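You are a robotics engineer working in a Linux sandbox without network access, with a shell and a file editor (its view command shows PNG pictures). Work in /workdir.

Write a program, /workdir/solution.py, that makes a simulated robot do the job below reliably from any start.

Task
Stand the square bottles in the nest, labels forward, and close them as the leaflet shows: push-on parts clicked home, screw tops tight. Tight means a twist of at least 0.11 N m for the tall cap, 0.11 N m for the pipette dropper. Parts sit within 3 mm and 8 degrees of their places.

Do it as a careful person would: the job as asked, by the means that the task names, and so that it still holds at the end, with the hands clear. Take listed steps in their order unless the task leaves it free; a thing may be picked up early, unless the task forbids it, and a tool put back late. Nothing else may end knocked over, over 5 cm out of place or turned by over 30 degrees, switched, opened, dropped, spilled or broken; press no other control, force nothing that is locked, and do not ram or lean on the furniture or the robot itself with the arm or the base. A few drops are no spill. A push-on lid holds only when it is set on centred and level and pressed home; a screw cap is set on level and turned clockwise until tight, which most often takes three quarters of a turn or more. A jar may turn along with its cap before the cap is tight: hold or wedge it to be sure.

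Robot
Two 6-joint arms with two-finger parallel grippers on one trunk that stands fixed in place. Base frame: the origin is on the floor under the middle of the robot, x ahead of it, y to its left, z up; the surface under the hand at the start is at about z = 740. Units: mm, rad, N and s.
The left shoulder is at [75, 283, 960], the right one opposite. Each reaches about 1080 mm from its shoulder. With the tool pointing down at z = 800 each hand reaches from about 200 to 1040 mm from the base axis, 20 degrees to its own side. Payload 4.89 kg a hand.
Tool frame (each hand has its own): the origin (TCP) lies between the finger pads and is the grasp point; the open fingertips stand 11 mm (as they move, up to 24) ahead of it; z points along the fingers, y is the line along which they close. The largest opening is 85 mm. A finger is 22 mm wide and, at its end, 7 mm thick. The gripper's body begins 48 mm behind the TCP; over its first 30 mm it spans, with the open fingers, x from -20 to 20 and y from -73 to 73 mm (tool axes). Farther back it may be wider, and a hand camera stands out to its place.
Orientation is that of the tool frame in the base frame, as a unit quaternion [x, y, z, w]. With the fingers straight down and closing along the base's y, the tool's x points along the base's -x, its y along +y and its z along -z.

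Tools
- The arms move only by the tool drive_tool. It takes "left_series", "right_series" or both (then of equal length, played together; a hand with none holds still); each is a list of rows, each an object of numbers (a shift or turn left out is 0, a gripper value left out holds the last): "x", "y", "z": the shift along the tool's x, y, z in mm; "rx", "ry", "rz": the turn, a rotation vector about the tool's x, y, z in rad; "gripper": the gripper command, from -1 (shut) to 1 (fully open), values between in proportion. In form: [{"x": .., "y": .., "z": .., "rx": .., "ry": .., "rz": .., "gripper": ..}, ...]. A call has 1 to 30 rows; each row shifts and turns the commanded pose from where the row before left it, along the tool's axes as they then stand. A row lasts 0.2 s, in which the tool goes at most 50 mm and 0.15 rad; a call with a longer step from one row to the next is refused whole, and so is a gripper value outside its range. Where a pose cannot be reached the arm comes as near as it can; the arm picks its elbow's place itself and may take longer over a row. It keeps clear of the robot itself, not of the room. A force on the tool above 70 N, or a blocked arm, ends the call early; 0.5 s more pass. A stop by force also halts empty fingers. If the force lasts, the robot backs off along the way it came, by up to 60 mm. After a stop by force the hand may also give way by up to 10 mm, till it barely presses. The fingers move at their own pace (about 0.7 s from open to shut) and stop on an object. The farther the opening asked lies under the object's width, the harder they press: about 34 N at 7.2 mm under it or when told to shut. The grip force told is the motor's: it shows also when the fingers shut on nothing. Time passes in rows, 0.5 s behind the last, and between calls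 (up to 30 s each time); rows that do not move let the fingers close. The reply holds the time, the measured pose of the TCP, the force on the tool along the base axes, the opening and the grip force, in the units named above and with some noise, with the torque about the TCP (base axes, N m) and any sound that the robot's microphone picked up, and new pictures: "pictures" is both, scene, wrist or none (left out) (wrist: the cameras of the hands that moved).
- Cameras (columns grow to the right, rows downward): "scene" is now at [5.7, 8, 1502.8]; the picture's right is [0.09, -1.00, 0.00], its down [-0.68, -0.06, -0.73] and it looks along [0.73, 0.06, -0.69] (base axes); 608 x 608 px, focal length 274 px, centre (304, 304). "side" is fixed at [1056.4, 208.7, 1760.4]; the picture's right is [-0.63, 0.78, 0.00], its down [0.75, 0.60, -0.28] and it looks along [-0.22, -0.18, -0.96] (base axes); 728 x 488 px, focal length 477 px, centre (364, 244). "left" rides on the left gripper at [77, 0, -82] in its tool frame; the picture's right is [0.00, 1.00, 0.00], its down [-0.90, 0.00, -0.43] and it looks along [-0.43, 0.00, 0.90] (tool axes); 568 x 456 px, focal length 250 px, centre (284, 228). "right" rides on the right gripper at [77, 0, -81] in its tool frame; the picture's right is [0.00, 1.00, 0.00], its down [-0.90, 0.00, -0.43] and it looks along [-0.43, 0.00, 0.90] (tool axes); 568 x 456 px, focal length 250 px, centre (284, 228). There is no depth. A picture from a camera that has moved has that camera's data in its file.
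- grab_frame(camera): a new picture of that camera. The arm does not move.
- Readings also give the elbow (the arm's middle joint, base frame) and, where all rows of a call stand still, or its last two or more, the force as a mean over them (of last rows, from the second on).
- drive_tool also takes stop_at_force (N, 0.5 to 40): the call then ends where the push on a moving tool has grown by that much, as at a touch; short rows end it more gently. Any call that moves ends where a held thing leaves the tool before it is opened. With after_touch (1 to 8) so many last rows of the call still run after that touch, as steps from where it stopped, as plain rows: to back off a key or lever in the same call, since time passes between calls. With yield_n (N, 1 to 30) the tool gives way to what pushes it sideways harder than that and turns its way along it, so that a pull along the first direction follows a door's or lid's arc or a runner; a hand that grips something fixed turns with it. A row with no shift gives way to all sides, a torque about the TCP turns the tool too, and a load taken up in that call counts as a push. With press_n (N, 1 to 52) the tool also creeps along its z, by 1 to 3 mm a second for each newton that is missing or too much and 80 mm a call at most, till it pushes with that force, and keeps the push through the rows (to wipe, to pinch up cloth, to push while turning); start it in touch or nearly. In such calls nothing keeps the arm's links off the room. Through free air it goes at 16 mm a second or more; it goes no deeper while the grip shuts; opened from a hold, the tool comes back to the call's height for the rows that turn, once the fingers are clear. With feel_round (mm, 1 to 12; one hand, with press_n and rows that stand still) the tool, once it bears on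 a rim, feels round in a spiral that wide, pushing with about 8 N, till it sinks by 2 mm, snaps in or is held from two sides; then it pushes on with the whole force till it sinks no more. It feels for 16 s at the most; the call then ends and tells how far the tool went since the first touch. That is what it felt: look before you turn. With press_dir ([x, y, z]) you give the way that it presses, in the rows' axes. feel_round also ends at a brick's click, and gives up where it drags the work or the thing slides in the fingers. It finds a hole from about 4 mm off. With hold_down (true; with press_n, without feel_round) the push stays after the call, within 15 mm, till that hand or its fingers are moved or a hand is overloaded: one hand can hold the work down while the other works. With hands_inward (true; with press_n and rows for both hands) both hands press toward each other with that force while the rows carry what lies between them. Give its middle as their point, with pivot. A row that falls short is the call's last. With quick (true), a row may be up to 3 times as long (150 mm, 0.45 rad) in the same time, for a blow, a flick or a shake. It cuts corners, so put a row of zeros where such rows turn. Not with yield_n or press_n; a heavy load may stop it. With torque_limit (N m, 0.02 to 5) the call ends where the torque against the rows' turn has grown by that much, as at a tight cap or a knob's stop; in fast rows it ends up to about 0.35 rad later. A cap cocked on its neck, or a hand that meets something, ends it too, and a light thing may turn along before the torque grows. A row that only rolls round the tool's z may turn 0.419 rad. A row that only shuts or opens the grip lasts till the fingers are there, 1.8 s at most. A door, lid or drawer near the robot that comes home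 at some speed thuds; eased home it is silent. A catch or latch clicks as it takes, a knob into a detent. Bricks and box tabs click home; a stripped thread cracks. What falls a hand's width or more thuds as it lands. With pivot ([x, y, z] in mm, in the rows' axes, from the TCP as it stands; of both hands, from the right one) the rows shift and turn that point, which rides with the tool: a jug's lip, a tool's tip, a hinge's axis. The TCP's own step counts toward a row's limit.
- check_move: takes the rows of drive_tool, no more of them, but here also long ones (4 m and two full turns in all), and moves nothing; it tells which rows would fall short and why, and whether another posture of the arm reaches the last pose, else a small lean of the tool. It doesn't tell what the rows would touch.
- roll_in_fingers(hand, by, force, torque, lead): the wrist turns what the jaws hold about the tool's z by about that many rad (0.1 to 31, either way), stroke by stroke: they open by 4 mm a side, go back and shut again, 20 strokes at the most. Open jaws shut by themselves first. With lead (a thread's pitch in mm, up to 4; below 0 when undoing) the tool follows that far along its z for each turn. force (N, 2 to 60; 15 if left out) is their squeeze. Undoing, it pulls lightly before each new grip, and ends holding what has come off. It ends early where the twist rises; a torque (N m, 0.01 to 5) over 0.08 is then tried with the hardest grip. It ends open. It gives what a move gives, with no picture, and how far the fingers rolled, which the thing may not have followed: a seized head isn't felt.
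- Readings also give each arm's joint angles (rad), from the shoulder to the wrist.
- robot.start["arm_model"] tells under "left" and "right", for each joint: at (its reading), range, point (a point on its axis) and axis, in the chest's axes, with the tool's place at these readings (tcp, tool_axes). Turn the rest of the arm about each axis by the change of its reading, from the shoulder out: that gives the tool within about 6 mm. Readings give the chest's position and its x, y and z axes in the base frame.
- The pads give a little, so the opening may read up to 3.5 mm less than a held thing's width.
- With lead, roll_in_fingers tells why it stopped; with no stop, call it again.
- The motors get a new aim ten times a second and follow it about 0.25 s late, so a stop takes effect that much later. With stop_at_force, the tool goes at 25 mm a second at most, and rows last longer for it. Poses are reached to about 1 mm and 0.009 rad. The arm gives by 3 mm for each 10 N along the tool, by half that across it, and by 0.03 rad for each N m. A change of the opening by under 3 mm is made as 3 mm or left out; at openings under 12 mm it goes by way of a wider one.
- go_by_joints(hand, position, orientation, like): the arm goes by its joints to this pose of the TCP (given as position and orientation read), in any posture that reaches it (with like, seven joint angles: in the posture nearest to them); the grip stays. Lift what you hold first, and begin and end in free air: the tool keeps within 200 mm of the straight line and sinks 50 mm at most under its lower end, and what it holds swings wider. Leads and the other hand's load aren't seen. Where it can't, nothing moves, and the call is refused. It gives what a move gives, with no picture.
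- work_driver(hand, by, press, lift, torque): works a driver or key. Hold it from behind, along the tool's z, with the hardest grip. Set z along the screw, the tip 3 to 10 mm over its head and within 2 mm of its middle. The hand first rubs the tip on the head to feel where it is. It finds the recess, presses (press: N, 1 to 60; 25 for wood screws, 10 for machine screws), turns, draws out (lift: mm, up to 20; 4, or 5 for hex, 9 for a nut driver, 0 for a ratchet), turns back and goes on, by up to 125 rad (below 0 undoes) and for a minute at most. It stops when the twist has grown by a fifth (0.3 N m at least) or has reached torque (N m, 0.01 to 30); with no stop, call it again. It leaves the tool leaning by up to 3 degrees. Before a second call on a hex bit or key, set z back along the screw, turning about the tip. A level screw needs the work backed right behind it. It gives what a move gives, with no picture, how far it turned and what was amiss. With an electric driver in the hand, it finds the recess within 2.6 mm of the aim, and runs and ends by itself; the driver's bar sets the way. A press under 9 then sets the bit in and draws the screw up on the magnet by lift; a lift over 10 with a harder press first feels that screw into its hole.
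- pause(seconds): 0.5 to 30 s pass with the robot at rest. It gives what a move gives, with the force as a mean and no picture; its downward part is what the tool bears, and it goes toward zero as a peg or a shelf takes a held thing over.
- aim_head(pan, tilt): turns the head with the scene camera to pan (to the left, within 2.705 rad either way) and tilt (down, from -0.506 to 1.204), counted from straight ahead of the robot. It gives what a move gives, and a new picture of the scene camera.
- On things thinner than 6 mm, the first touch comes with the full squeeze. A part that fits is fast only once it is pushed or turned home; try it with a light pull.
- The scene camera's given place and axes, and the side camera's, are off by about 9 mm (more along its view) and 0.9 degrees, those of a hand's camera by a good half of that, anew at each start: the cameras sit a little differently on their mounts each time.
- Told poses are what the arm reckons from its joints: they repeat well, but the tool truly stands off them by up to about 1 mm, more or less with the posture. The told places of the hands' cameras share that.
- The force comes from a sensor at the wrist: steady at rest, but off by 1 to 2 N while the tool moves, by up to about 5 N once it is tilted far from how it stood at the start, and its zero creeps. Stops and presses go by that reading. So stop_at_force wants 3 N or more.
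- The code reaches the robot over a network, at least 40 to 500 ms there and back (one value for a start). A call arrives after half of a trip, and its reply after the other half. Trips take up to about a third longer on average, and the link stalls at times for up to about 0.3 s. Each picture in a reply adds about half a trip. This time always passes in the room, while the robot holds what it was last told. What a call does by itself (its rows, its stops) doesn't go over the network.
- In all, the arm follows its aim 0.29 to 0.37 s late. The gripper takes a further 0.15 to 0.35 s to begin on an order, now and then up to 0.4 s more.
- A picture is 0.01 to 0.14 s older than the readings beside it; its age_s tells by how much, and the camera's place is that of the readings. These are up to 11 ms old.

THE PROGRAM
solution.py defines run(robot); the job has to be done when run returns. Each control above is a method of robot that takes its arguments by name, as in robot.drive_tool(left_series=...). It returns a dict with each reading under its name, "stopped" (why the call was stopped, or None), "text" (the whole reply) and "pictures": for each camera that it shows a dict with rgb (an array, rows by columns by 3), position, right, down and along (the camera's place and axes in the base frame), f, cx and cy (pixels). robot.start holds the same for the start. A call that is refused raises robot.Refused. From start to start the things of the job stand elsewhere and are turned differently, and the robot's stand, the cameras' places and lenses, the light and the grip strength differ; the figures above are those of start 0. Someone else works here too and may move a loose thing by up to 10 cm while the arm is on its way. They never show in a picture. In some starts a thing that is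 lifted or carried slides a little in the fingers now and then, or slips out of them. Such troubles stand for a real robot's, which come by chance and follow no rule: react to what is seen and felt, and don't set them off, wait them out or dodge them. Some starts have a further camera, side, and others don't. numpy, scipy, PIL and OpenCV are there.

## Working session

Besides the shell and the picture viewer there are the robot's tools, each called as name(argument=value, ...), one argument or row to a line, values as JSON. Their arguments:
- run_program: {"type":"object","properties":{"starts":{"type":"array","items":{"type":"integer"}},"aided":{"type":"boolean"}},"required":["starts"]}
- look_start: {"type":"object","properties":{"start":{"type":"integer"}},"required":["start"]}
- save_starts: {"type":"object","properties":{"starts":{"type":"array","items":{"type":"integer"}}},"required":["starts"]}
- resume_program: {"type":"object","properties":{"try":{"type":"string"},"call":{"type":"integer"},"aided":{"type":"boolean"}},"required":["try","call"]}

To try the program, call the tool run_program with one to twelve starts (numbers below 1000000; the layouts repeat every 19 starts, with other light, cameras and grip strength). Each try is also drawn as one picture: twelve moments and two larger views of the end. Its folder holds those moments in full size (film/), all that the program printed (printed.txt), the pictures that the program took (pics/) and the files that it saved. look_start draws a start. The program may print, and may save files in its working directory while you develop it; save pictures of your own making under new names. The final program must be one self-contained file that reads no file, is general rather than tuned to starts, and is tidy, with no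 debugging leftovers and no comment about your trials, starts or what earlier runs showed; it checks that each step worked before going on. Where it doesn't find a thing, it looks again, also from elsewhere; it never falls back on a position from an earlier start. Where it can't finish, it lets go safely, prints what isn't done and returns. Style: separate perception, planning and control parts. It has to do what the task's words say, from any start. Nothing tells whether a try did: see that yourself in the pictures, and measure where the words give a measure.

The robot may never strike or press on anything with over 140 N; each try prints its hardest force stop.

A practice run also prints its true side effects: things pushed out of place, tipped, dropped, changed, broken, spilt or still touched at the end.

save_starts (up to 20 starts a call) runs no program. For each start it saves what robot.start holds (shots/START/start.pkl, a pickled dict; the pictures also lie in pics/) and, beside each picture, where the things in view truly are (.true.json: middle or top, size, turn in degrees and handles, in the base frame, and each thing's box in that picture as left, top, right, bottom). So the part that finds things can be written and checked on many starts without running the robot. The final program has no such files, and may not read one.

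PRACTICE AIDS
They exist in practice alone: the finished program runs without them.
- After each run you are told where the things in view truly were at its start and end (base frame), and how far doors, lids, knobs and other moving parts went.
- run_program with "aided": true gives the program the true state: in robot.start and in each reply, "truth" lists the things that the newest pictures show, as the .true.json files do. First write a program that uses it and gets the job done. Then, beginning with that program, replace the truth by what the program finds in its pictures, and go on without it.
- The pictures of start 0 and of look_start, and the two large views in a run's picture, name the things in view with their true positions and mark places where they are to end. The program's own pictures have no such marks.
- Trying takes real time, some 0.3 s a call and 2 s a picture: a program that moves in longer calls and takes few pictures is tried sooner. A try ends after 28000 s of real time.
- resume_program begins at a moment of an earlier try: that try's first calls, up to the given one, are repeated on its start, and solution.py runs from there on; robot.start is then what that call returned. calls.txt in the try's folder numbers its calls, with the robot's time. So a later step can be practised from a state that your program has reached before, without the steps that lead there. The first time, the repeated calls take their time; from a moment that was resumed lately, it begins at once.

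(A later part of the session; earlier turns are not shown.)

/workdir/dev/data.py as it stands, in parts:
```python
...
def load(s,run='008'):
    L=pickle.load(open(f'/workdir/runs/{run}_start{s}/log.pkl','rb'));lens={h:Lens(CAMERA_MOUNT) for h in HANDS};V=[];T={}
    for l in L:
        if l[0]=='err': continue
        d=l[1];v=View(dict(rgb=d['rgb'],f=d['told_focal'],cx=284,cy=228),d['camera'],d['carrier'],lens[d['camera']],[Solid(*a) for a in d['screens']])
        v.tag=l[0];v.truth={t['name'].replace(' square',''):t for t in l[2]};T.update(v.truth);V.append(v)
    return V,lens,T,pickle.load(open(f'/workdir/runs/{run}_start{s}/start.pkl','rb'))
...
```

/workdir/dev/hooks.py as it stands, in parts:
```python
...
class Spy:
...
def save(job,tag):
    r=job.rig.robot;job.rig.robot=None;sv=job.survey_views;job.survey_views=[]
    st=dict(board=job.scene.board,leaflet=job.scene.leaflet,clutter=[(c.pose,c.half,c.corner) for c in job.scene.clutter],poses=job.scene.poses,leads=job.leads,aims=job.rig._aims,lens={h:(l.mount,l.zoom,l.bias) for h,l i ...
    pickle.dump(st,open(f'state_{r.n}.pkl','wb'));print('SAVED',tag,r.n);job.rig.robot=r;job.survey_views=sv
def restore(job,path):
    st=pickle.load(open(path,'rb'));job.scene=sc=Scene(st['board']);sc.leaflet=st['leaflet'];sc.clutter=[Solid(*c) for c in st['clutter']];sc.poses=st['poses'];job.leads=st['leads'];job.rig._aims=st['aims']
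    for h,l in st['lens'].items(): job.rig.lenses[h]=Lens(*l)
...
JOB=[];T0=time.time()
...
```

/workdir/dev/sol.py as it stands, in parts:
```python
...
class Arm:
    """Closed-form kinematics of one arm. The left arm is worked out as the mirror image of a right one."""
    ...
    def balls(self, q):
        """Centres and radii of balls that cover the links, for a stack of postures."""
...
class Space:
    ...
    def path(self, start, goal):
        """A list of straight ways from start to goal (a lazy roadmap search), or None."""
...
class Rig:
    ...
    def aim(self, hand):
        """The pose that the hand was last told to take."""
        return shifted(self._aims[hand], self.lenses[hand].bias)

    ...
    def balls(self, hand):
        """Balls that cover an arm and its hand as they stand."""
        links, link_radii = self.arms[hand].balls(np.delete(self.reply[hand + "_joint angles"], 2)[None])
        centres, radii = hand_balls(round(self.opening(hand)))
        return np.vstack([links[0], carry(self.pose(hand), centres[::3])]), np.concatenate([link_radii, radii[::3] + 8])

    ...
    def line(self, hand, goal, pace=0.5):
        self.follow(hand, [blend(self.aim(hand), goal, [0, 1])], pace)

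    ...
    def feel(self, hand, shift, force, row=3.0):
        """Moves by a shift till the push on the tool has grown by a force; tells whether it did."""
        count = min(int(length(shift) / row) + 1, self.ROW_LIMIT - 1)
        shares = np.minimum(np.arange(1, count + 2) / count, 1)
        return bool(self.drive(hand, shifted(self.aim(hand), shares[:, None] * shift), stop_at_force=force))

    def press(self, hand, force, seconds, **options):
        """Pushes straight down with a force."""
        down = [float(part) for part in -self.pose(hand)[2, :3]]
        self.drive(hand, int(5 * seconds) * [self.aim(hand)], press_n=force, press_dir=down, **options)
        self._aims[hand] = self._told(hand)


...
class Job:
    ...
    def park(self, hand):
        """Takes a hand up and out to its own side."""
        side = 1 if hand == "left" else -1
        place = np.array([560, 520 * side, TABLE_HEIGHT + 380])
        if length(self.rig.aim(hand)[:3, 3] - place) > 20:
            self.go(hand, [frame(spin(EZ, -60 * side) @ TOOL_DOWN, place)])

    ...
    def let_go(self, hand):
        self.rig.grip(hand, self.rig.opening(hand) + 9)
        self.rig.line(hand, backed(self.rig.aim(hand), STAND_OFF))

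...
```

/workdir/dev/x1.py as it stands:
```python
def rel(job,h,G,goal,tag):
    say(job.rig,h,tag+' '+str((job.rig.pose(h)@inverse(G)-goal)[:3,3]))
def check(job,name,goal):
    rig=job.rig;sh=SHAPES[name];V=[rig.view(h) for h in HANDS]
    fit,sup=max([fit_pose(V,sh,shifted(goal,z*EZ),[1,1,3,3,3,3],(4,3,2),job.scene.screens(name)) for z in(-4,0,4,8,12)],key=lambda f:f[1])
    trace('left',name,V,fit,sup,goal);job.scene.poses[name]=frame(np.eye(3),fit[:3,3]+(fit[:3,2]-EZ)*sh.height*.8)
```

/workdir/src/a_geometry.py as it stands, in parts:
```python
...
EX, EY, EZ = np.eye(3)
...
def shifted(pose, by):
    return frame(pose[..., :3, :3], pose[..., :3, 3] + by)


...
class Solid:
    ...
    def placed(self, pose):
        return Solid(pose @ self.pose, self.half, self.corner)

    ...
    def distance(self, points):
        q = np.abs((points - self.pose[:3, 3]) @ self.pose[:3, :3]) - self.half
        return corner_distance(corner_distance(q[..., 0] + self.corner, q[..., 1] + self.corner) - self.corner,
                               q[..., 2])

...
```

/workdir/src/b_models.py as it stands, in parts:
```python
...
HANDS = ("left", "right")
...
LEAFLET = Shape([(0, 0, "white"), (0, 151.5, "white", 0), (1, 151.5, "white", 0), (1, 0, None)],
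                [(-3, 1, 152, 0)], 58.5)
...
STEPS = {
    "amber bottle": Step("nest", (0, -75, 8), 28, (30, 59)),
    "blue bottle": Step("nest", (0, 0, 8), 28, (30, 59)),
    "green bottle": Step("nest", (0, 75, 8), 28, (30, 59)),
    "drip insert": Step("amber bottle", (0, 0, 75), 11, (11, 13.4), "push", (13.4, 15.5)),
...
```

```bash
cd /workdir && cat src/f_job.py dev/hooks.py dev/x1.py dev/x2.py dev/build.py dev/data.py; cat runs/010_start4/printed.txt | tail -60; tail -12 runs/010_start4/calls.txt | cut -c1-200; ls runs/010_start4
```

```text
# ======================================================================================================
# The job
# ======================================================================================================

# Views for the right hand, mirrored for the left: the spot in the board's frame, then the camera's distance, its
# bearing and lean from the spot, and the turn of the fingers' line.
HIGH_VIEWS = [((-20, -190), 420, 0, 0, 80), ((-170, -100), 430, -40, 25, 145)]
LOW_VIEWS = [((20, -20), 260, -30, 25, 150), ((130, -60), 270, -90, 10, 90), ((20, 0), 260, 180, 22, 0),
             ((-60, -200), 270, 60, 20, -70), ((130, -300), 280, 180, 5, 0), ((-70, -300), 280, 0, 10, 140)]
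SURE = 0.28


class Job:
    def __init__(self, robot):
        self.rig, self.scene = Rig(robot), None
        self.headroom = 0.0
        self.survey_views, self.leads = [], {}

    # ---- moving ----

    def space(self, hand, opening, without=(), load=None, alone=False):
        solids = self.scene.obstacles(*without)
        if self.headroom:
            solids.append(Solid.between((-420, -700, 0), (420, 500, self.headroom)).placed(self.scene.board))
        return Space(self.rig.arms[hand], solids, opening, load, None if alone else self.rig.balls(OTHER[hand]))

    def go(self, hand, goals, space=None, pace=1.0):
        """Takes a hand to the first of the goals that there is a free path to."""
        space = space or self.space(hand, self.rig.opening(hand))
        for goal in goals:
            ways = space.path(self.rig.aim(hand), goal)
            if ways:
                self.rig.follow(hand, ways, pace)
                return goal
        raise Trouble("there is no free path")

    def park(self, hand):
        """Takes a hand up and out to its own side."""
        side = 1 if hand == "left" else -1
        place = np.array([560, 520 * side, TABLE_HEIGHT + 380])
        if length(self.rig.aim(hand)[:3, 3] - place) > 20:
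            self.go(hand, [frame(spin(EZ, -60 * side) @ TOOL_DOWN, place)])

    # ---- looking ----

    def look(self, hand, spot, distances, directions, cost_of, without=(), extra=()):
        """A view of a spot from the pose that costs least, as far as one is within reach; else None."""
        space = self.space(hand, self.rig.opening(hand))
        space.solids += extra
        directions = np.array([d for d in directions if not any(
            solid.blocks(spot[None], spot + distances[0] * d)[0] for solid in self.scene.screens(*without))])
        if not len(directions):
            return None
        poses, toward = view_poses(spot, distances, directions)
        q, within = space.arm.joints(poses)
        costs = (cost_of(poses, toward) + 15 * space.arm.strain(q) + 0.1 * angle_between(poses[:, :3, 2], -EZ)
                 + 0.3 * length((poses @ CAMERA_MOUNT)[:, :3, 3] - spot)
                 + 4 * length(q - space.arm.joints(self.rig.aim(hand))[0]))
        order = np.flatnonzero(within)[np.argsort(costs[within])]
        for chunk in np.array_split(order, len(order) // 600 + 1):
            free = chunk[space.clearance(poses[chunk]) > 14]
            if len(free):
                self.go(hand, poses[free[:30:10]], space)
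                return self.rig.view(hand)
        return None

    def tour(self, hand, stops, headroom):
        """Views from a list of stops, keeping some headroom over the whole table."""
        side, views = 1 if hand == "right" else -1, []
        self.headroom = headroom
        for (x, y), distance, bearing, lean, turn in stops:
            wanted, fingers = spin(EZ, side * bearing) @ spin(EY, lean) @ EZ, heading(90 + side * turn)
            views.append(self.look(hand, carry(self.scene.board, (x, side * y, 60)), [distance - 50, distance + 10],
                                   dome([0, 12, 24, 36, 48]), lambda poses, toward: angle_between(toward, wanted)
                                   + 0.5 * angle_between(poses[:, :3, 1], fingers), [*STEPS, "leaflet"]))
        self.headroom = 0.0
        return [view for view in views if view]

    def survey(self):
        """Finds the board, the leaflet and the loose things, and calibrates the hands' cameras on the board."""
        rig, views = self.rig, {}
        for hand in HANDS:
            rig.line(hand, shifted(rig.aim(hand), max(1, TABLE_HEIGHT + 350 - rig.aim(hand)[2, 3]) * EZ), 1)
            views[hand] = [rig.view(hand)]
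        picture = rig.robot.start["pictures"]["scene"]
        board, _ = find_board([View(picture, "scene", np.eye(4), Lens(picture_pose(picture))), *views["left"], *views["right"]])
        self.scene = scene = Scene(board)
        for hand in HANDS:
            views[hand] += self.tour(hand, HIGH_VIEWS, 270)
            scene.board = calibrate(views[hand], scene.board, [], (14, 10, 6, 3))
        leaflet, support = find_leaflet(views["left"] + views["right"], scene)
        scene.leaflet = leaflet if support > 0.3 else None
        boards = {}
        for hand in HANDS:
            self.headroom = 98
            self.park(OTHER[hand])
            views[hand] += self.tour(hand, LOW_VIEWS, 98)
            cover = [s.placed(scene.leaflet) for s in LEAFLET.solids] if scene.leaflet is not None else []
            boards[hand] = calibrate(views[hand], scene.board, cover, (6, 3, 2, 2))
        middle = blend(boards["left"], boards["right"], [0.5])[0]
        scene.board = frame(axes_from(EZ, middle[:3, 0]), middle[:3, 3])
        for hand in HANDS:
            rig.lenses[hand].bias = scene.board[:3, 3] - boards[hand][:3, 3]
        self.survey_views = views["left"][1:] + views["right"][1:]
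        scene.clutter = find_clutter(self.survey_views, scene)
        for name in (*BOTTLES, "dust cap", "pipette dropper", "pour spout", "tall cap", "drip insert"):
            self.leads[name] = [pose for pose, score in search(self.survey_views, name, scene) if score > 0.15][:3]
            if self.leads[name]:
                scene.poses[name] = self.leads[name][0]

    def inspect(self, name, pose):
        """Looks closely at a loose thing that should be about a pose; gives its pose, or None if it is not there."""
        shape, views, taken = SHAPES[name], [], []
        hand = "left" if pose[1, 3] > 0 else "right"
        self.park(OTHER[hand])
        earlier, result = pose, None
        for count in range(6):
            spot = shape.middle(pose)

            def cost_of(_, toward):
                apart = np.min([angle_between(toward, d) for d in taken] + [np.full(len(toward), 65)], 0)
                return np.abs(angle_between(toward, EZ) - 40) / 2 - 1.5 * apart

            view = self.look(hand, spot, np.array([150, 190, 240]) + 0.6 * shape.height, dome([12, 26, 40, 52, 64]),
                             cost_of, [name, "clutter"])
            if view is None:
                break
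            views.append(view)
            taken.append(unit(view.eye - spot))
            found = search(views, name, self.scene, spot, 130)
            if not found or found[0][1] < 0.5 * SURE:
                return None
            pose, score = found[0]
            self.scene.poses[name] = pose
            if count and score > SURE:
                unmoved = name in BOTTLES and length(shape.middle(pose) - shape.middle(earlier)) < 6
                turned = right_way_round(views + int(unmoved) * self.survey_views, name, pose, self.scene.screens(name))
                result = levelled(name, pose if turned is None else turned), turned is not None, views
                if turned is not None or name in BOTTLES and pose[2, 2] < 0.9:
                    break
        return result

    def measure_held(self, name, hand, grasp, base=None):
        """Looks, with both hands' cameras, how a thing sits in the fingers; gives the grasp that this makes."""
        rig, shape = self.rig, SHAPES[name]
        tool = rig.pose(hand)
        pose, own = tool @ inverse(grasp), rig.view(hand)
        spot, points, directions = shape.middle(pose), carry(pose, shape.skin(40)[0]), dome([35, 50, 62, 74, 84])
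        solids = self.scene.screens()
        cover = solids + [solid.placed(tool) for solid in hand_solids(rig.opening(hand))]
        covered = np.array([np.any([s.blocks(points, spot + 200 * d) for s in cover], 0).mean() for d in directions])

        def cost_of(_, toward):
            return 120 * covered[(toward @ directions.T).argmax(1)] - 70 * np.abs(toward @ tool[:3, 1]).clip(0, 0.75)

        other = self.look(OTHER[hand], spot, np.array([135, 175, 230]) + 0.6 * shape.height, directions[covered < 0.7],
                          cost_of, extra=[solid.placed(pose) for solid in shape.solids])
        views = [view for view in (own, other) if view]
        if base:
            views = [anchored(view, *base, [s.placed(pose).grown(2) for s in shape.solids]) for view in views]
        waist = carry(pose, shape.waist * EZ)
        fits = [fit_pose(views, shape, turned_about(pose, waist, spin(tool[:3, 1], tilt)), [4, 1, 4, 3, 15, 3],
                         (7, 4, 2, 2), solids, tool[:3, :3]) for tilt in (0, -15, 15)]
        seen, support = max(fits, key=lambda fit: fit[1])
        trace("held", name, views, seen, support, pose)
        if name not in BOTTLES:
            seen = frame(axes_from(seen[:3, 2], pose[:3, 0]), seen[:3, 3])
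        return inverse(seen) @ tool

    # ---- handling ----

    def pick(self, name, plan, views):
        """Takes a loose thing and lifts it; gives the grasp."""
        rig, hand, shape, pose = self.rig, plan.hand, SHAPES[name], self.scene.poses[name]
        self.park(OTHER[hand])
        rig.grip(hand, plan.opening)
        self.go(hand, [pose @ plan.grasp @ frame(at=plan.approach)])
        view, solids = rig.view(hand), self.scene.screens(name)
        seen, _ = fit_pose(views + [view, view], shape, pose, resting_spreads(pose), (4, 2), solids)
        support = fit_pose([view], shape, seen, 6 * [0.1], (2,), solids)[1]
        trace("pre", name, [view], seen, support, pose)
        if support < 0.25:
            raise Trouble("it is no longer where it was")
        if name not in BOTTLES:
            seen = frame(axes_from(seen[:3, 2], pose[:3, 0]), seen[:3, 3])
        waist = carry(pose, shape.waist * EZ)
        turn = spin(EZ, np.degrees(pose[2, :3] @ turn_between(pose, seen)))
        tool = shifted(turned_about(pose @ plan.grasp, waist, turn), (carry(seen, shape.waist * EZ) - waist) * [1, 1, 0])
        way_in = -tool[:3, :3] @ plan.approach
        rig.settle(hand, shifted(tool, -way_in))
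        if rig.feel(hand, way_in, 6):
            if length((rig.pose(hand) - tool)[:3, 3]) > 4:
                raise Trouble("the fingers met something on the way in")
            rig.line(hand, shifted(rig.aim(hand), 0.7 * EZ))
        width = rig.grip(hand, 0)
        trace("shut", hand, (rig.pose(hand) - tool)[:3, 3])
        if not plan.width - 5 < width < plan.width + 2.5:
            raise Trouble("the fingers did not close on it")
        grasp = inverse(seen) @ rig.pose(hand)
        del self.scene.poses[name]
        rig.line(hand, shifted(rig.aim(hand), 6 * EZ - 0.2 * way_in))
        return grasp

    def carry_to(self, name, hand, grasp, goal):
        space = self.space(hand, self.rig.opening(hand), load=load_balls(name, grasp))
        self.go(hand, [goal @ grasp], space, 0.75)

    def let_go(self, hand):
        self.rig.grip(hand, self.rig.opening(hand) + 9)
        self.rig.line(hand, backed(self.rig.aim(hand), STAND_OFF))

    def set_down(self, name, plan, grasp):
        """Puts a held thing down on open ground."""
        rig, hand, above = self.rig, plan.hand, shifted(plan.goal, 22 * EZ)
        self.carry_to(name, hand, grasp, above)
        if plan.goal[2, 2] > 0.9:
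            grasp = self.measure_held(name, hand, grasp)
            self.carry_to(name, hand, grasp, above)
        rig.feel(hand, -18 * EZ, 4) or rig.feel(hand, -6 * EZ, 3, 0.8)
        trace("down", hand, (rig.pose(hand) @ inverse(grasp) - plan.goal)[:3, 3])
        self.scene.poses[name] = plan.goal
        self.let_go(hand)

    def hover(self, name, plan, grasp):
        rig, hand, step = self.rig, plan.hand, STEPS[name]
        seat = frame(plan.goal[:3, :3], self.scene.seat(name)[:3, 3])
        base = (NEST, self.scene.nest) if name in BOTTLES else (SHAPES[step.base], self.scene.poses[step.base])
        self.carry_to(name, hand, grasp, shifted(seat, (step.entry + 16) * EZ))
        grasp = self.measure_held(name, hand, grasp, base)
        tool = shifted(seat, (step.entry + 6) * EZ) @ grasp
        rig.line(hand, tool)
        rig.settle(hand, tool)
        return grasp, seat

    def bring(self, name):
        for _ in range(3):
            pose, known, views = self.inspect(name, self.scene.poses[name])
            self.scene.poses[name] = pose
            trace("seen", name, views, pose, known, pose)
            plan = plan_transfers(name, pose, self.scene, partial(self.space, without=[name], alone=True), known, 35)[0]
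            trace("plan", name, plan)
            grasp = self.pick(name, plan, views)
            if plan.final:
                return plan, *self.hover(name, plan, grasp)
            self.set_down(name, plan, grasp)
import pickle,time,traceback,os
np.set_printoptions(suppress=True,precision=2,linewidth=200)
class Spy:
    def __init__(s,r): s.r=r;s.start=r.start;s.Refused=r.Refused;s.n=0;s.T={};s.take(r.start)
    def take(s,rep):
        for t in rep.get('truth') or []: s.T[t['name'].replace(' square','')]=t
    def __getattr__(s,k):
        f=getattr(s.r,k)
        def g(**a):
            rep=f(**a);s.n+=1;s.take(rep);return rep
        return g
def say(rig,h,tag):
    r=rig.reply;known=('time','left_','right_','chest','head','"')
    extra=[l for l in r['text'].split('\n') if l.strip() and not l.startswith(known)]
    print(f'#{rig.robot.n} {tag}:',rig.pose(h)[:3,3],'F',rig.force(h),'w',rig.opening(h),'|',' '.join(extra)[:330])
def save(job,tag):
    r=job.rig.robot;job.rig.robot=None;sv=job.survey_views;job.survey_views=[]
    st=dict(board=job.scene.board,leaflet=job.scene.leaflet,clutter=[(c.pose,c.half,c.corner) for c in job.scene.clutter],poses=job.scene.poses,leads=job.leads,aims=job.rig._aims,lens={h:(l.mount,l.zoom,l.bias) for h,l in job.rig.lenses.items()})
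    pickle.dump(st,open(f'state_{r.n}.pkl','wb'));print('SAVED',tag,r.n);job.rig.robot=r;job.survey_views=sv
def restore(job,path):
    st=pickle.load(open(path,'rb'));job.scene=sc=Scene(st['board']);sc.leaflet=st['leaflet'];sc.clutter=[Solid(*c) for c in st['clutter']];sc.poses=st['poses'];job.leads=st['leads'];job.rig._aims=st['aims']
    for h,l in st['lens'].items(): job.rig.lenses[h]=Lens(*l)
def overlay(v,items,size=200,pad=1.5):
    sh,P=items[0];px=v.project(carry(P,sh.skin(200)[0]));c=(px.max(0)+px.min(0))/2;k=size/(pad*(px.max(0)-px.min(0)).max()+6)
    M=np.array([[k,0,size/2-k*c[0]],[0,k,size/2-k*c[1]]]);im=cv2.warpAffine(v.rgb,M,(size,size),flags=cv2.INTER_CUBIC)
    for (sh,P),col in zip(items,[(255,0,255),(0,255,255),(0,255,0)]*3):
        for p in v.project(carry(P,outline(v,sh,P,spacing=max(1,4/k))[0]))@M[:,:2].T+M[:,2]:
            x,y=np.round(p).astype(int)
            if 0<=x<size and 0<=y<size: im[y,x]=col
    return im
SHEET=[]
def show(views,items,tag,pad=1.5):
    for v in views:
        im=overlay(v,items,pad=pad);cv2.putText(im,tag,(2,11),0,.38,(255,255,0));SHEET.append(im)
    rows=[np.hstack((SHEET[i:i+7]+7*[0*SHEET[0]])[:7]) for i in range(0,len(SHEET),7)]
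    for k in range(0,len(rows),5): cv2.imwrite(f'sheet{k//5}.png',np.vstack(rows[k:k+5])[...,::-1])
JOB=[];T0=time.time()
def trace(tag,*a):
    job=JOB[0];rig=job.rig
    if a and a[0] in HANDS: return say(rig,a[0],tag+' '+' '.join(map(str,a[1:])))
    if tag=='plan':
        p=a[1];return print(f'#{rig.robot.n} plan',p.hand,'final' if p.final else 'stage','lean %.0f'%angle_between(p.grasp[:3,2],-EZ),'waist',carry(inverse(p.grasp),SHAPES[a[0]].waist*EZ),'w %.0f/%.0f c%.0f'%(p.width,p.opening,p.cost),'goal',p.goal[:3,3].round(),'z',(p.goal@p.grasp)[:3,2])
    if len(a)==5 and isinstance(a[1],list):
        name,views,P,sup,Q=a;sh=SHAPES[name];t=rig.robot.T.get(name);show(views[-2:],[(sh,P)],f'{rig.robot.n} {tag} {sup:.2f}')
        return print(f'#{rig.robot.n} {tag} {name[:5]} n{len(views)} s{sup:.2f} at',sh.middle(P).round(1),'d',(sh.middle(P)-sh.middle(Q)).round(1),'%.1f°'%angle_between(P[:3,2],Q[:3,2]),*(['err',(sh.middle(P)-t['centre']).round(1),t['tilt']] if t else []),'%.0fs'%(time.time()-T0))
    print(f'#{rig.robot.n}',tag,*a)
def rel(job,h,G,goal,tag):
    say(job.rig,h,tag+' '+str((job.rig.pose(h)@inverse(G)-goal)[:3,3]))
def check(job,name,goal):
    rig=job.rig;sh=SHAPES[name];V=[rig.view(h) for h in HANDS]
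    fit,sup=max([fit_pose(V,sh,shifted(goal,z*EZ),[1,1,3,3,3,3],(4,3,2),job.scene.screens(name)) for z in(-4,0,4,8,12)],key=lambda f:f[1])
    trace('left',name,V,fit,sup,goal);job.scene.poses[name]=frame(np.eye(3),fit[:3,3]+(fit[:3,2]-EZ)*sh.height*.8)
def run(robot):
    job=Job(Spy(robot));JOB.append(job);rig=job.rig;restore(job,'/workdir/runs/009_start4/state_40.pkl');rig.robot.n=40
    for name in BOTTLES:
        p,G,goal=job.bring(name);h=p.hand
        rig.feel(h,-45*EZ,6);rel(job,h,G,goal,'in');job.let_go(h);check(job,name,goal);save(job,name)
    name='drip insert';p,G,goal=job.bring(name);save(job,name);pickle.dump((p.hand,G,goal,p.goal),open('held.pkl','wb'))
import sys,glob
files=sorted(glob.glob('/workdir/src/*.py'))
body='\n\n'.join(open(f).read().rstrip('\n')+'\n' for f in files)
open('/workdir/dev/sol.py','w').write(body)
if sys.argv[1:]!=['-']:
    open('/workdir/solution.py','w').write(body+''.join('\n\n'+open(f).read() for f in sys.argv[1:]))
import pickle,glob,time
from sol import *
np.set_printoptions(suppress=True,precision=2,linewidth=220)
STARTS=[0,1,3,5,6,7,9,10,13,14,15]
def load(s,run='008'):
    L=pickle.load(open(f'/workdir/runs/{run}_start{s}/log.pkl','rb'));lens={h:Lens(CAMERA_MOUNT) for h in HANDS};V=[];T={}
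    for l in L:
        if l[0]=='err': continue
        d=l[1];v=View(dict(rgb=d['rgb'],f=d['told_focal'],cx=284,cy=228),d['camera'],d['carrier'],lens[d['camera']],[Solid(*a) for a in d['screens']])
        v.tag=l[0];v.truth={t['name'].replace(' square',''):t for t in l[2]};T.update(v.truth);V.append(v)
    return V,lens,T,pickle.load(open(f'/workdir/runs/{run}_start{s}/start.pkl','rb'))
def calibrated(s):
    V,lens,T,S=load(s);C=pickle.load(open('/workdir/dev/cals.pkl','rb'))
    for h in HANDS: lens[h].mount,lens[h].zoom,lens[h].bias=C[s,h]
    return V,lens,T,S,frame(at=[*T['closure trial board']['centre'][:2],740])
def true_poses(name,t):
    sh=SHAPES[name];c=np.array(t['centre']);out=[]
    if t['tilt']<10: R=[spin(EZ,t['yaw']-90)]
    else: R=[axes_from(heading(t['yaw']+k)*np.sin(np.radians(t['tilt']))+EZ*np.cos(np.radians(t['tilt'])),EZ) for k in (90,-90,0,180)]
    return [frame(r,c-r[:,2]*sh.height/2) for r in R]
def overlay(v,items,size=160,zoom=None,pad=1.35):
    sh,P=items[0];px=v.project(carry(P,sh.skin(200)[0]));c=(px.max(0)+px.min(0))/2;k=zoom or size/(pad*(px.max(0)-px.min(0)).max()+6)
    M=np.array([[k,0,size/2-k*c[0]],[0,k,size/2-k*c[1]]]);im=cv2.warpAffine(v.rgb,M,(size,size),flags=cv2.INTER_CUBIC)
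    for (sh,P),col in zip(items,[(255,0,255),(0,255,255),(0,255,0)]*3):
        for p in v.project(carry(P,outline(v,sh,P,spacing=max(1,5/k))[0]))@M[:,:2].T+M[:,2]:
            x,y=np.round(p).astype(int)
            if 0<=x<size and 0<=y<size: im[y,x]=col
    return im
#44 seen amber n2 s1.00 at [ 849.3 -263.5  790.8] d [0. 0. 0.] 0.0° err [ 0.3 -0.5 -0.2] 0 86s
#44 plan right final lean 0 waist [ 0.    0.   29.09] w 37/52 c-2 goal [741. -85. 756.] z [ 0.  0. -1.]
#47 pre amber n1 s0.79 at [ 849.3 -263.6  790.7] d [ 0.  -0.1 -0.1] 0.2° err [ 0.3 -0.6 -0.3] 0 94s
#51 shut [-0.46  0.67  1.22]: [ 848.83 -262.85  808.4 ] F [ 0.3 -0.1  1.4] w 37.2 | right joints allow a turn about the tool's z of: [4.189, -1.92]
#57 held amber n2 s0.74 at [741.  -85.2 843.9] d [0.8 0.7 0.5] 0.5° err [ 0.   0.8 -0.1] 0 128s
#61 in [0.42 0.43 6.58]: [740.73 -86.25 822.3 ] F [ 0.7 -0.1  1.4] w 37.2 | right joints allow a turn about the tool's z of: [1.222, -4.887] stopped in row 13 (right hand): the force on the tool changed by as much as was asked; the commanded pose now lies on the row's line, as far along as the tool got
#65 left amber n2 s0.75 at [740.7 -85.2 805.7] d [0.1 0.1 7.2] 1.1° err [ 0.7 -0.2  0.7] 0 145s
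SAVED amber bottle 65
#70 seen blue  n2 s1.00 at [ 762.2 -230.8  791. ] d [0. 0. 0.] 0.0° err [ 0.2 -0.8  0. ] 0 159s
#70 plan right final lean 0 waist [ 0.    0.   29.09] w 37/52 c-1 goal [741. -10. 756.] z [ 0.  0. -1.]
#74 pre blue  n1 s0.77 at [ 762.2 -230.5  790.9] d [-0.   0.2 -0.2] 0.4° err [ 0.2 -0.5 -0.1] 0 169s
#77 shut [ 0.18 -0.13 -0.26]: [ 762.43 -230.65  807.1 ] F [ 0.4 -0.8  1.2] w 36.7 | right joints allow a turn about the tool's z of: [3.316, -2.618]
#84 held blue  n2 s0.71 at [740.3  -9.4 842.1] d [-0.3  0.3 -0. ] 0.7° err [0.3 0.6 0.1] 0 208s
#88 in [ 0.38 -0.03  6.71]: [741.23 -10.55 821.5 ] F [0.6 0.7 0.5] w 36.7 | right joints allow a turn about the tool's z of: [1.047, -4.887] stopped in row 13 (right hand): the force on the tool changed by as much as was asked; the commanded pose now lies on the row's line, as far along as the tool got
#92 left blue  n2 s0.69 at [741.   -9.6 805.8] d [0.4 0.7 7.2] 0.5° err [1.  0.4 0.8] 0 225s
SAVED blue bottle 92
#100 seen green n3 s1.00 at [ 644.1 -239.4  790.8] d [0. 0. 0.] 0.0° err [ 0.1 -0.4 -0.2] 0 247s
#100 plan right final lean 0 waist [ 0.    0.   29.09] w 37/52 c-3 goal [741.  65. 756.] z [ 0.  0. -1.]
#103 pre green n1 s0.80 at [ 644.  -239.2  790.7] d [-0.1  0.2 -0.1] 0.1° err [ 0.  -0.2 -0.3] 0 254s
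#107 shut [-0.5   0.02  0.25]: [ 643.43 -239.25  807.4 ] F [-0.4 -0.1  0.6] w 36.7 | right joints allow a turn about the tool's z of: [2.967, -2.967]
#113 held green n2 s0.61 at [740.4  65.2 842.3] d [ 0.2  0.1 -0.5] 0.7° err [ 0.4  0.2 -0.7] 0 288s
#117 in [0.37 0.15 6.  ]: [740.33  64.75 821.7 ] F [ 0.1 -0.2  1.3] w 36.7 | right joints allow a turn about the tool's z of: [2.443, -3.491] stopped in row 13 (right hand): the force on the tool changed by as much as was asked; the commanded pose now lies on the row's line, as far along as the tool got
#121 left green n2 s0.72 at [740.8  64.8 805.2] d [0.2 0.2 6.7] 1.0° err [ 0.8 -0.2  0.2] 0 306s
SAVED green bottle 121
#127 seen drip  n2 s1.00 at [892.2 110.  750.9] d [0. 0. 0.] 0.0° err [0.2 0.  0.9] 90 324s
#127 plan left stage lean 90 waist [ 0.  0. 16.] w 21/36 c51 goal [ 621. -182.  758.] z [-0.  0. -1.]
#130 pre drip  n1 s0.81 at [892.2 109.9 750.9] d [ 0.  -0.1 -0.1] 0.5° err [ 0.2 -0.1  0.9] 90 336s
#134 shut [-0.04 -0.54  0.58]: [891.27 108.65 767.5 ] F [ 0.2 -0.4  0. ] w 20.7 | left joints allow a turn about the tool's z of: [3.84, -2.094]
#138 down [-2.12  1.48  0.81]: [ 627.87 -189.05  775.5 ] F [-0.3  0.2  1.1] w 20.7 | left joints allow a turn about the tool's z of: [2.967, -2.967] stopped in row 5 (left hand): the force on the tool changed by as much as was asked; the commanded pose now lies on the row's line, as far along as the tool got
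#145 seen drip  n2 s1.00 at [ 624.4 -187.6  758.6] d [0. 0. 0.] 0.0° err [ 0.4  0.4 -0.4] 70 379s
#145 plan right final lean 0 waist [-5.33  0.   16.  ] w 21/36 c-1 goal [740. -85. 838.] z [ 0.  0. -1.]
#149 pre drip  n1 s0.67 at [ 624.3 -187.6  758.8] d [-0.1  0.1  0.2] 1.0° err [ 0.3  0.4 -0.2] 70 393s
#154 shut [ 1.44 -2.11  1.8 ]: [ 634.93 -198.25  770.5 ] F [ 1.  -1.3  0.9] w 20.4 | right joints allow a turn about the tool's z of: [2.793, -3.316]
#161 held drip  n2 s0.64 at [740.6 -85.  878.4] d [-0.3  0.1  0.5] 1.9° err [-0.4  1.  -0.6] 1 426s
SAVED drip insert 164
153 456.8 s drive_tool
154 458.9 s drive_tool
155 461.0 s drive_tool
156 468.2 s drive_tool
157 469.5 s drive_tool
158 469.9 s grab_frame
159 477.6 s drive_tool
160 479.9 s drive_tool
161 480.3 s grab_frame
162 482.9 s drive_tool
163 484.6 s drive_tool
164 486.3 s drive_tool
calls.txt
film
film.png
held.pkl
pics
printed.txt
sheet0.png
solution.py
state_121.pkl
state_164.pkl
state_65.pkl
state_92.pkl
```

View /workdir/runs/010_start4/film.png

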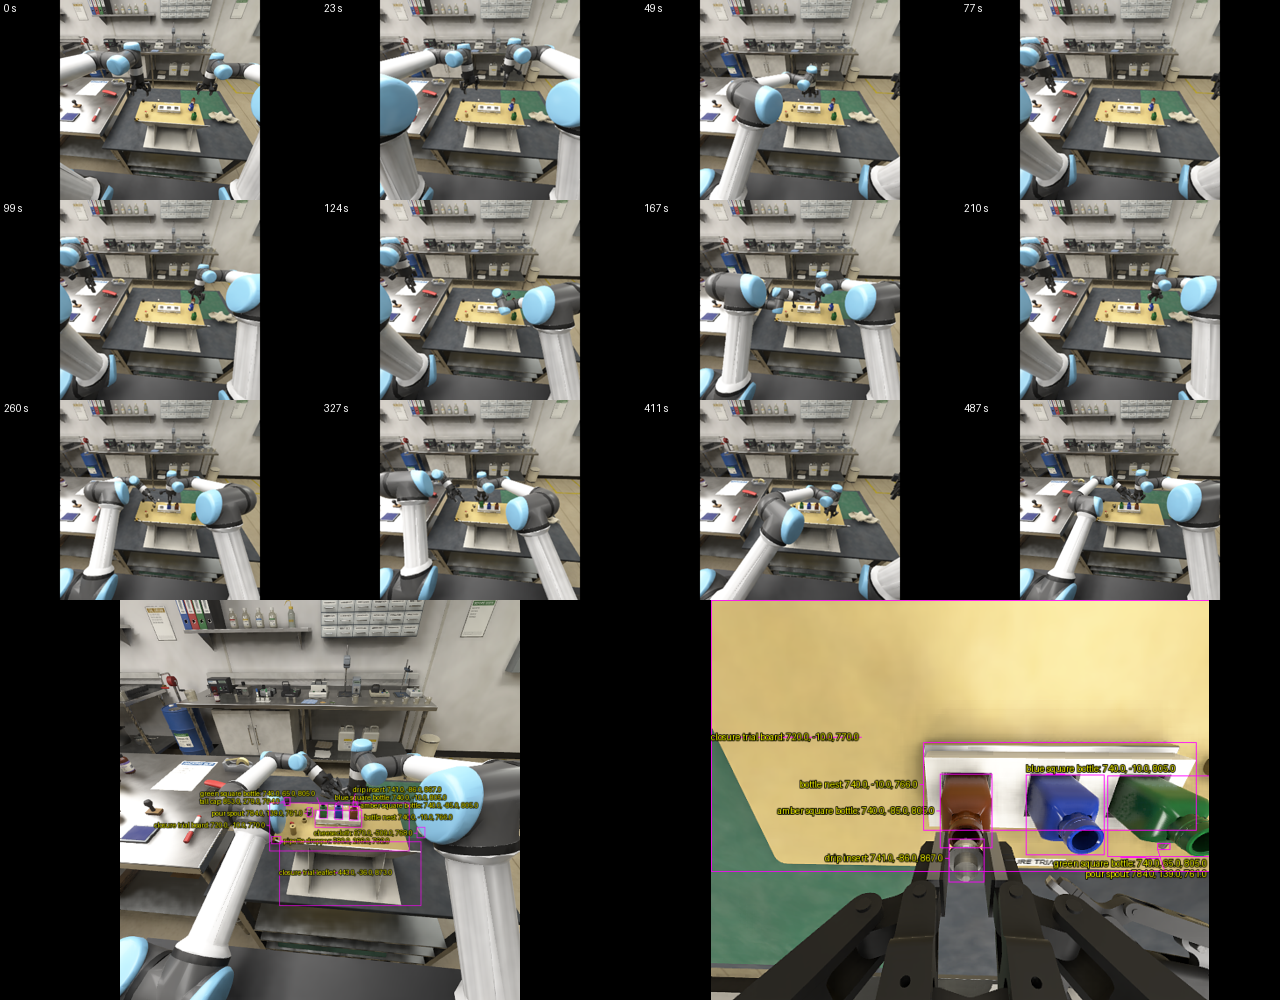

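View /workdir/runs/010_start4/sheet0.png

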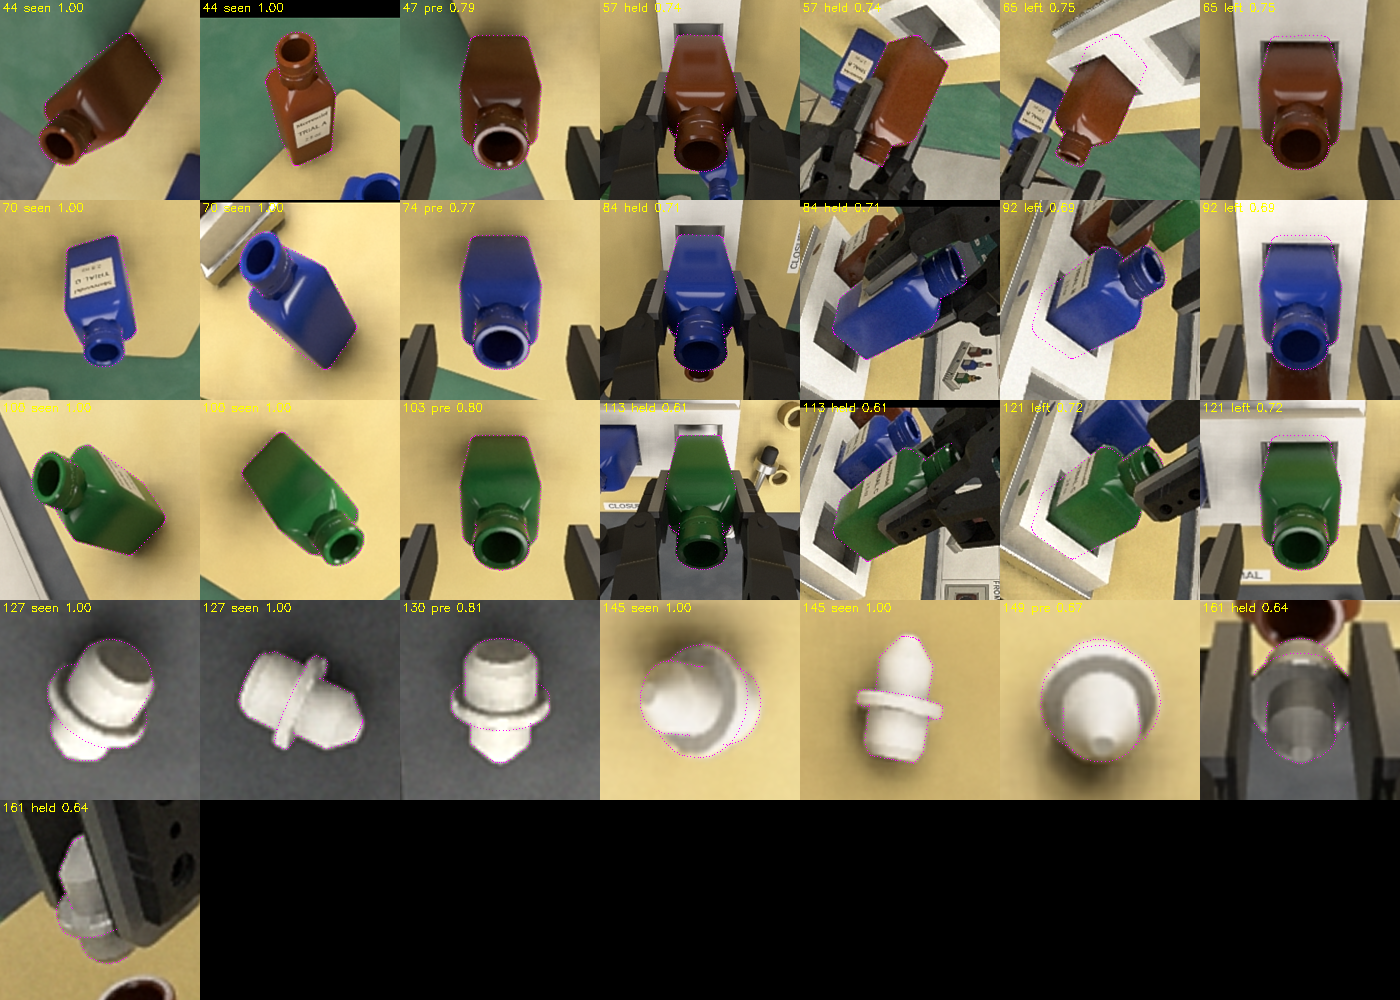

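View /workdir/start0/pics/000_scene.png

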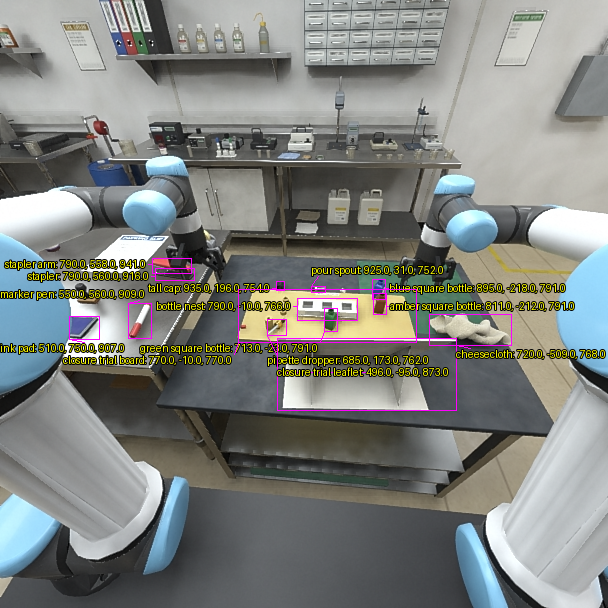

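```bash
cd /workdir && cp -r src src_bak1 && sed -i 's/Step("nest", (0, -75, 8), 28/Step("nest", (0, -75, 14), 22/; s/Step("nest", (0, 0, 8), 28/Step("nest", (0, 0, 14), 22/; s/Step("nest", (0, 75, 8), 28/Step("nest", (0, 75, 14), 22/' src/b_models.py && cat > dev/x3.py <<'E'
def run(robot):
    job=Job(Spy(robot));JOB.append(job);rig=job.rig;restore(job,'/workdir/runs/010_start4/state_164.pkl');rig.robot.n=164
    h,G,goal,pg=pickle.load(open('/workdir/runs/010_start4/held.pkl','rb'));name='drip insert'
    for hh in HANDS:
        c,r=rig.balls(hh);d=np.min([s.placed(job.scene.leaflet).distance(c)-r for s in LEAFLET.solids],0)
        print(hh,rig.reply[hh+'_joint angles'],'gap',d.min(),d.argmin(),c[d.argmin()],rig.reply[hh+'_elbow'])
    print(job.scene.leaflet)
    print([k for k in rig.reply])
    rel(job,h,G,goal,'hover')
    rig.feel(h,-20*EZ,5,1.0);rel(job,h,G,goal,'feel')
    for f in (10,20,35,50):
        rig.press(h,f,2);rel(job,h,G,goal,'press%d'%f)
    print(rig.reply['text'])
    rig.line(h,shifted(rig.aim(h),0.1*EZ));rel(job,h,G,goal,'after')
    job.let_go(h);check(job,name,goal)
    job.park('left');save(job,name)
E
python3 dev/build.py dev/hooks.py dev/x1.py dev/x3.py; head -3 runs/010_start4/calls.txt
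```

```text
1 1.9 s drive_tool
2 2.4 s grab_frame
3 5.0 s drive_tool
```

resume_program(
  try="010_start4",
  call=164,
  aided=true,
)

```text
start 4: the program ran to its end; ended at 522 s after 12 calls; force stops 0; side effects: none; picture: runs/011_start4/film.png
truly, at the start (base frame, mm): amber square bottle middle [849.0, -263.0, 791.0], turned -112.0 degrees; blue square bottle middle [762.0, -230.0, 791.0], turned -156.0 degrees; green square bottle middle [644.0, -239.0, 791.0], turned 95.0 degrees; drip insert middle [892.0, 110.0, 750.0], turned -141.0 degrees; tall cap middle [853.0, 279.0, 764.0], turned 86.0 degrees; pour spout middle [784.0, 139.0, 761.0], turned -100.0 degrees; dust cap middle [697.0, 219.0, 755.0], turned -24.0 degrees; pipette dropper middle [580.0, 266.0, 762.0], turned -20.0 degrees; cheesecloth middle [670.0, -509.0, 768.0], its own corners [[686.0, -491.0, 749.0], [727.0, -401.0, 744.0], [694.0, -574.0, 770.0], [630.0, -658.0, 741.0]], 21% lying open; closure trial leaflet middle [443.0, -36.0, 873.0], turned 89.0 degrees; bottle nest middle [740.0, -10.0, 766.0], turned 90.0 degrees; closure trial board middle [720.0, -10.0, 770.0], turned 90.0 degrees; marker pen middle [500.0, 560.0, 909.0], turned -170.0 degrees
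truly, at the end (base frame, mm): amber square bottle middle [741.0, -85.0, 805.0], turned 90.0 degrees; blue square bottle middle [741.0, -10.0, 805.0], turned 91.0 degrees; green square bottle middle [741.0, 65.0, 805.0], turned 89.0 degrees; drip insert middle [741.0, -85.0, 852.0], turned -161.0 degrees; tall cap middle [853.0, 279.0, 764.0], turned 86.0 degrees; pour spout middle [784.0, 139.0, 761.0], turned -100.0 degrees; dust cap middle [697.0, 219.0, 755.0], turned -24.0 degrees; pipette dropper middle [580.0, 266.0, 762.0], turned -20.0 degrees; bottle nest middle [740.0, -10.0, 766.0], turned 90.0 degrees; closure trial board middle [720.0, -10.0, 770.0], turned 90.0 degrees; marker pen middle [500.0, 560.0, 909.0], turned -170.0 degrees; stapler arm middle [740.0, 558.0, 941.0], turned to -0.0 degrees (shut 0.0, open 9.0); stapler middle [740.0, 560.0, 916.0], turned -100.0 degrees; closure trial leaflet middle [441.0, -39.0, 873.0], turned 90.0 degrees; PACKED stamp middle [580.0, 780.0, 935.0], turned -90.0 degrees; ink pad middle [460.0, 750.0, 907.0], turned -90.0 degrees
truly, parts that move: stapler arm turns from 0 (shut) to 9 (open) degrees: -0 at the start, -0 to -0 on the way, -0 at the end
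 18 (right hand): the force on the tool changed by as much as was asked; the commanded pose now lies on the row's line, as far along as the tool got
#166 press10 [0.33 0.22 3.43]: [734.73 -84.85 871.6 ] F [-1.1 -0.6  9.4] w 20.4 | right joints allow a turn about the tool's z of: [2.618, -3.316] the left upper arm leant on something, up to 29 N hardest press of base, trunk or arm so far: 32 N
#167 press20 [0.25 0.22 3.15]: [734.53 -84.85 871.3 ] F [-3.7  0.8 19. ] w 20.4 | right joints allow a turn about the tool's z of: [2.618, -3.316] the left upper arm leant on something, up to 29 N hardest press of base, trunk or arm so far: 32 N
#168 press35 [0.61 0.36 3.06]: [734.83 -84.75 871.2 ] F [-7.4 -0.8 36.6] w 20.4 | right joints allow a turn about the tool's z of: [2.618, -3.316] the left upper arm leant on something, up to 28 N hardest press of base, trunk or arm so far: 32 N
#169 press50 [0.83 0.41 2.99]: [734.93 -84.65 871.1 ] F [-11.3  -2.2  50. ] w 20.4 | right joints allow a turn about the tool's z of: [2.618, -3.316] the left upper arm leant on something, up to 28 N hardest press of base, trunk or arm so far: 32 N
time: 503.3
left_position: [815.3, -11.0, 851.8]
left_orientation: [-0.3, 0.816, -0.323, -0.373]
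left_ft_force: [0.1, 0.1, -1.6]
left_mean force: [-0.03, 0.05, -1.81]
left_torque: [-0.22, 0.16, 0.02]
left_grip_width: 30.0
left_finger_force: 0.1
left_joint angles: [0.133, 1.29, 0.0, 0.41, 1.154, 0.644, 0.56]
left_elbow: [464.1, 358.9, 1078.0]
right_position: [735.0, -85.0, 871.3]
right_orientation: [0.0, 1.0, -0.008, 0.019]
right_ft_force: [-11.3, -2.2, 50.0]
right_mean force: [-11.0, -2.2, 48.5]
right_torque: [-0.36, 0.11, -0.07]
right_grip_width: 20.4
right_finger_force: 40.4
right_joint angles: [0.29, 0.728, 0.0, 1.288, 2.046, 1.597, 0.29]
right_elbow: [329.1, -333.2, 1277.0]
right joints allow a turn about the tool's z of: [2.618, -3.316]
the left upper arm leant on something, up to 28 N
chest position: [-1.4, 0.1, 960.0]
chest axes: [[1.0, 0.0, 0.0017], [0.0, 1.0, -0.0001], [-0.0017, 0.0001, 1.0]]
head pan, tilt: [0.07, 0.719]
hardest press of base, trunk or arm so far: 32 N
#170 after [0.93 0.51 2.99]: [735.03 -84.55 871.1 ] F [-11.2  -2.1  49.7] w 20.4 | right joints allow a turn about the tool's z of: [2.618, -3.316] the left upper arm leant on something, up to 27 N hardest press of base, trunk or arm so far: 32 N
#174 left drip  n2 s0.82 at [740.9 -85.2 851.6] d [ 0.4 -0.4  0.9] 1.5° err [-0.1 -0.2 -0.4] 0 376s
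SAVED drip insert 176
```

```bash
cd /workdir && head -12 runs/011_start4/printed.txt | cut -c1-700; python3 - <<'E'
import sys,pickle;sys.path.insert(0,'dev')
from sol import *
S=pickle.load(open('shots/4/start.pkl','rb'))
m=S['arm_model']['left']
for k in m: print(k,m[k])
a=Arm('left',S);print(a.base,a.upper,a.fore,a.offset,a.wrist,a.tool,a.limits)
E
```

```text
left [0.133, 1.29, 0.0, 0.417, 1.161, 0.644, 0.562] gap 27.339327685680885 30 [ 365.43  239.89 1054.13] [464.1, 358.9, 1078.0]
right [0.288, 0.714, 0.0, 1.269, 2.0, 1.592, 0.284] gap 181.5352623442732 15 [ 481.3  -287.87 1209.68] [324.9, -333.9, 1281.0]
[[  0.49   0.01   0.87 464.06]
 [ -0.01   1.    -0.01 -35.79]
 [ -0.87  -0.     0.49 874.06]
 [  0.     0.     0.     1.  ]]
['stopped', 'text', 'time', 'left_position', 'left_orientation', 'left_ft_force', 'left_mean force', 'left_torque', 'left_grip_width', 'left_finger_force', 'left_joint angles', 'left_elbow', 'right_position', 'right_orientation', 'right_ft_force', 'right_mean force', 'right_torque', 'right_grip_width', 'right_finger_force', 'right_joint angles', 'right_elbow', "right joints allow a turn about the tool's z of", 'the left upper arm leant on something, up to 29 N', 'chest position', 'chest axes', 'head pan, tilt', 'hardest press of base, trunk or arm so far', 'truth', 'pictures', 'arm_model']
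#164 hover [ 0.  -0.2 16.8]: [734.53 -85.35 885.  ] F [ 0.4 -0.2  0.6] w 20.4 | right joints allow a turn about the tool's z of: [2.618, -3.316] the left upper arm leant on something, up to 29 N hardest press of base, trunk or arm so far: 32 N
#165 feel [0.3 0.2 3.7]: [734.83 -84.95 871.9 ] F [0.5 0.1 0.4] w 20.4 | right joints allow a turn about the tool's z of: [2.618, -3.316] the left upper arm leant on something, up to 29 N hardest press of base, trunk or arm so far: 32 N stopped in row 18 (right hand): the force on the tool changed by as much as was asked; the commanded pose now lies on the row's line, as far along as the tool got
#166 press10 [0.33 0.22 3.43]: [734.73 -84.85 871.6 ] F [-1.1 -0.6  9.4] w 20.4 | right joints allow a turn about the tool's z of: [2.618, -3.316] the left upper arm leant on something, up to 29 N hardest press of base, trunk or arm so far: 32 N
#167 press20 [0.25 0.22 3.15]: [734.53 -84.85 871.3 ] F [-3.7  0.8 19. ] w 20.4 | right joints allow a turn about the tool's z of: [2.618, -3.316] the left upper arm leant on something, up to 29 N hardest press of base, trunk or arm so far: 32 N
#168 press35 [0.61 0.36 3.06]: [734.83 -84.75 871.2 ] F [-7.4 -0.8 36.6] w 20.4 | right joints allow a turn about the tool's z of: [2.618, -3.316] the left upper arm leant on something, up to 28 N hardest press of base, trunk or arm so far: 32 N
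at [0.19897, 0.03351, 0.0, 1.6359, 1.66923, 1.5708, 0.19914]
range [[-2.96706, 2.96706], [-1.65806, 1.95477], [0.0, 0.0], [0.03491, 2.86234], [-1.15192, 4.76475], [-2.96706, 2.96706], [-3.05433, 3.05433]]
point [[60.0, 420.0, 0.0], [32.7, 284.7, 0.0], [32.7, 284.7, 0.0], [72.6, 410.3, 424.8], [455.0, 333.2, 386.2], [429.8, 208.7, 386.2], [527.9, 188.9, 286.2]]
axis [[0.0, 0.0, -1.0], [0.1977, 0.9803, 0.0], [0.0, 0.0, 0.0], [0.1977, 0.9803, 0.0], [-0.1977, -0.9803, 0.0], [0.9803, -0.1977, -0.0001], [0.0002, 0.0, 1.0]]
slides [False, False, False, False, False, False, False]
tcp [527.8, 188.9, 144.1]
tool_axes [[-1.0, -0.0002, 0.0002], [-0.0002, 1.0, 0.0], [-0.0002, 0.0, -1.0]]
[  60.2 -420.   959.9] 425.03957003286854 392.0001658162915 134.03661809097275 100.08821733024817 242.090003716522 [[-2.91706     2.91706   ]
 [-1.60806     1.90477   ]
 [ 0.28491     2.61234   ]
 [-1.07192     4.68475   ]
 [ 0.27453265  2.86706   ]
 [-2.97433     2.97433   ]]
```

```bash
cd /workdir && ls runs/010_start4/film runs/011_start4/film runs/011_start4/pics; cat dev/mont.py
```

```text
runs/010_start4/film:
00_0s.png
01_23s.png
02_49s.png
03_77s.png
04_99s.png
05_124s.png
06_167s.png
07_210s.png
08_260s.png
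09_327s.png
10_411s.png
11_487s.png

runs/011_start4/film:
00_113s.png
01_135s.png
02_167s.png
03_189s.png
04_210s.png
05_246s.png
06_278s.png
07_327s.png
08_369s.png
09_411s.png
10_485s.png
11_522s.png

runs/011_start4/pics:
219_left.json
219_left.png
220_right.json
220_right.png
import sys
from PIL import Image, ImageDraw
def mont(files,out,cols=2,scale=1.0,crop=None,labels=None):
    ims=[]
    for i,f in enumerate(files):
        im=Image.open(f).convert('RGB') if isinstance(f,str) else Image.fromarray(f)
        if crop: im=im.crop(crop)
        im=im.resize((int(im.width*scale),int(im.height*scale)),Image.BICUBIC)
        ImageDraw.Draw(im).text((3,3),labels[i] if labels else (f[-34:] if isinstance(f,str) else str(i)),fill=(255,0,255))
        ims.append(im)
    w=max(i.width for i in ims);h=max(i.height for i in ims)
    rows=(len(ims)+cols-1)//cols
    M=Image.new('RGB',(w*cols,h*rows))
    for k,im in enumerate(ims): M.paste(im,((k%cols)*w,(k//cols)*h))
    M.save(out)
if __name__=='__main__':
    mont(sys.argv[4:],sys.argv[1],int(sys.argv[2]),float(sys.argv[3]))
```

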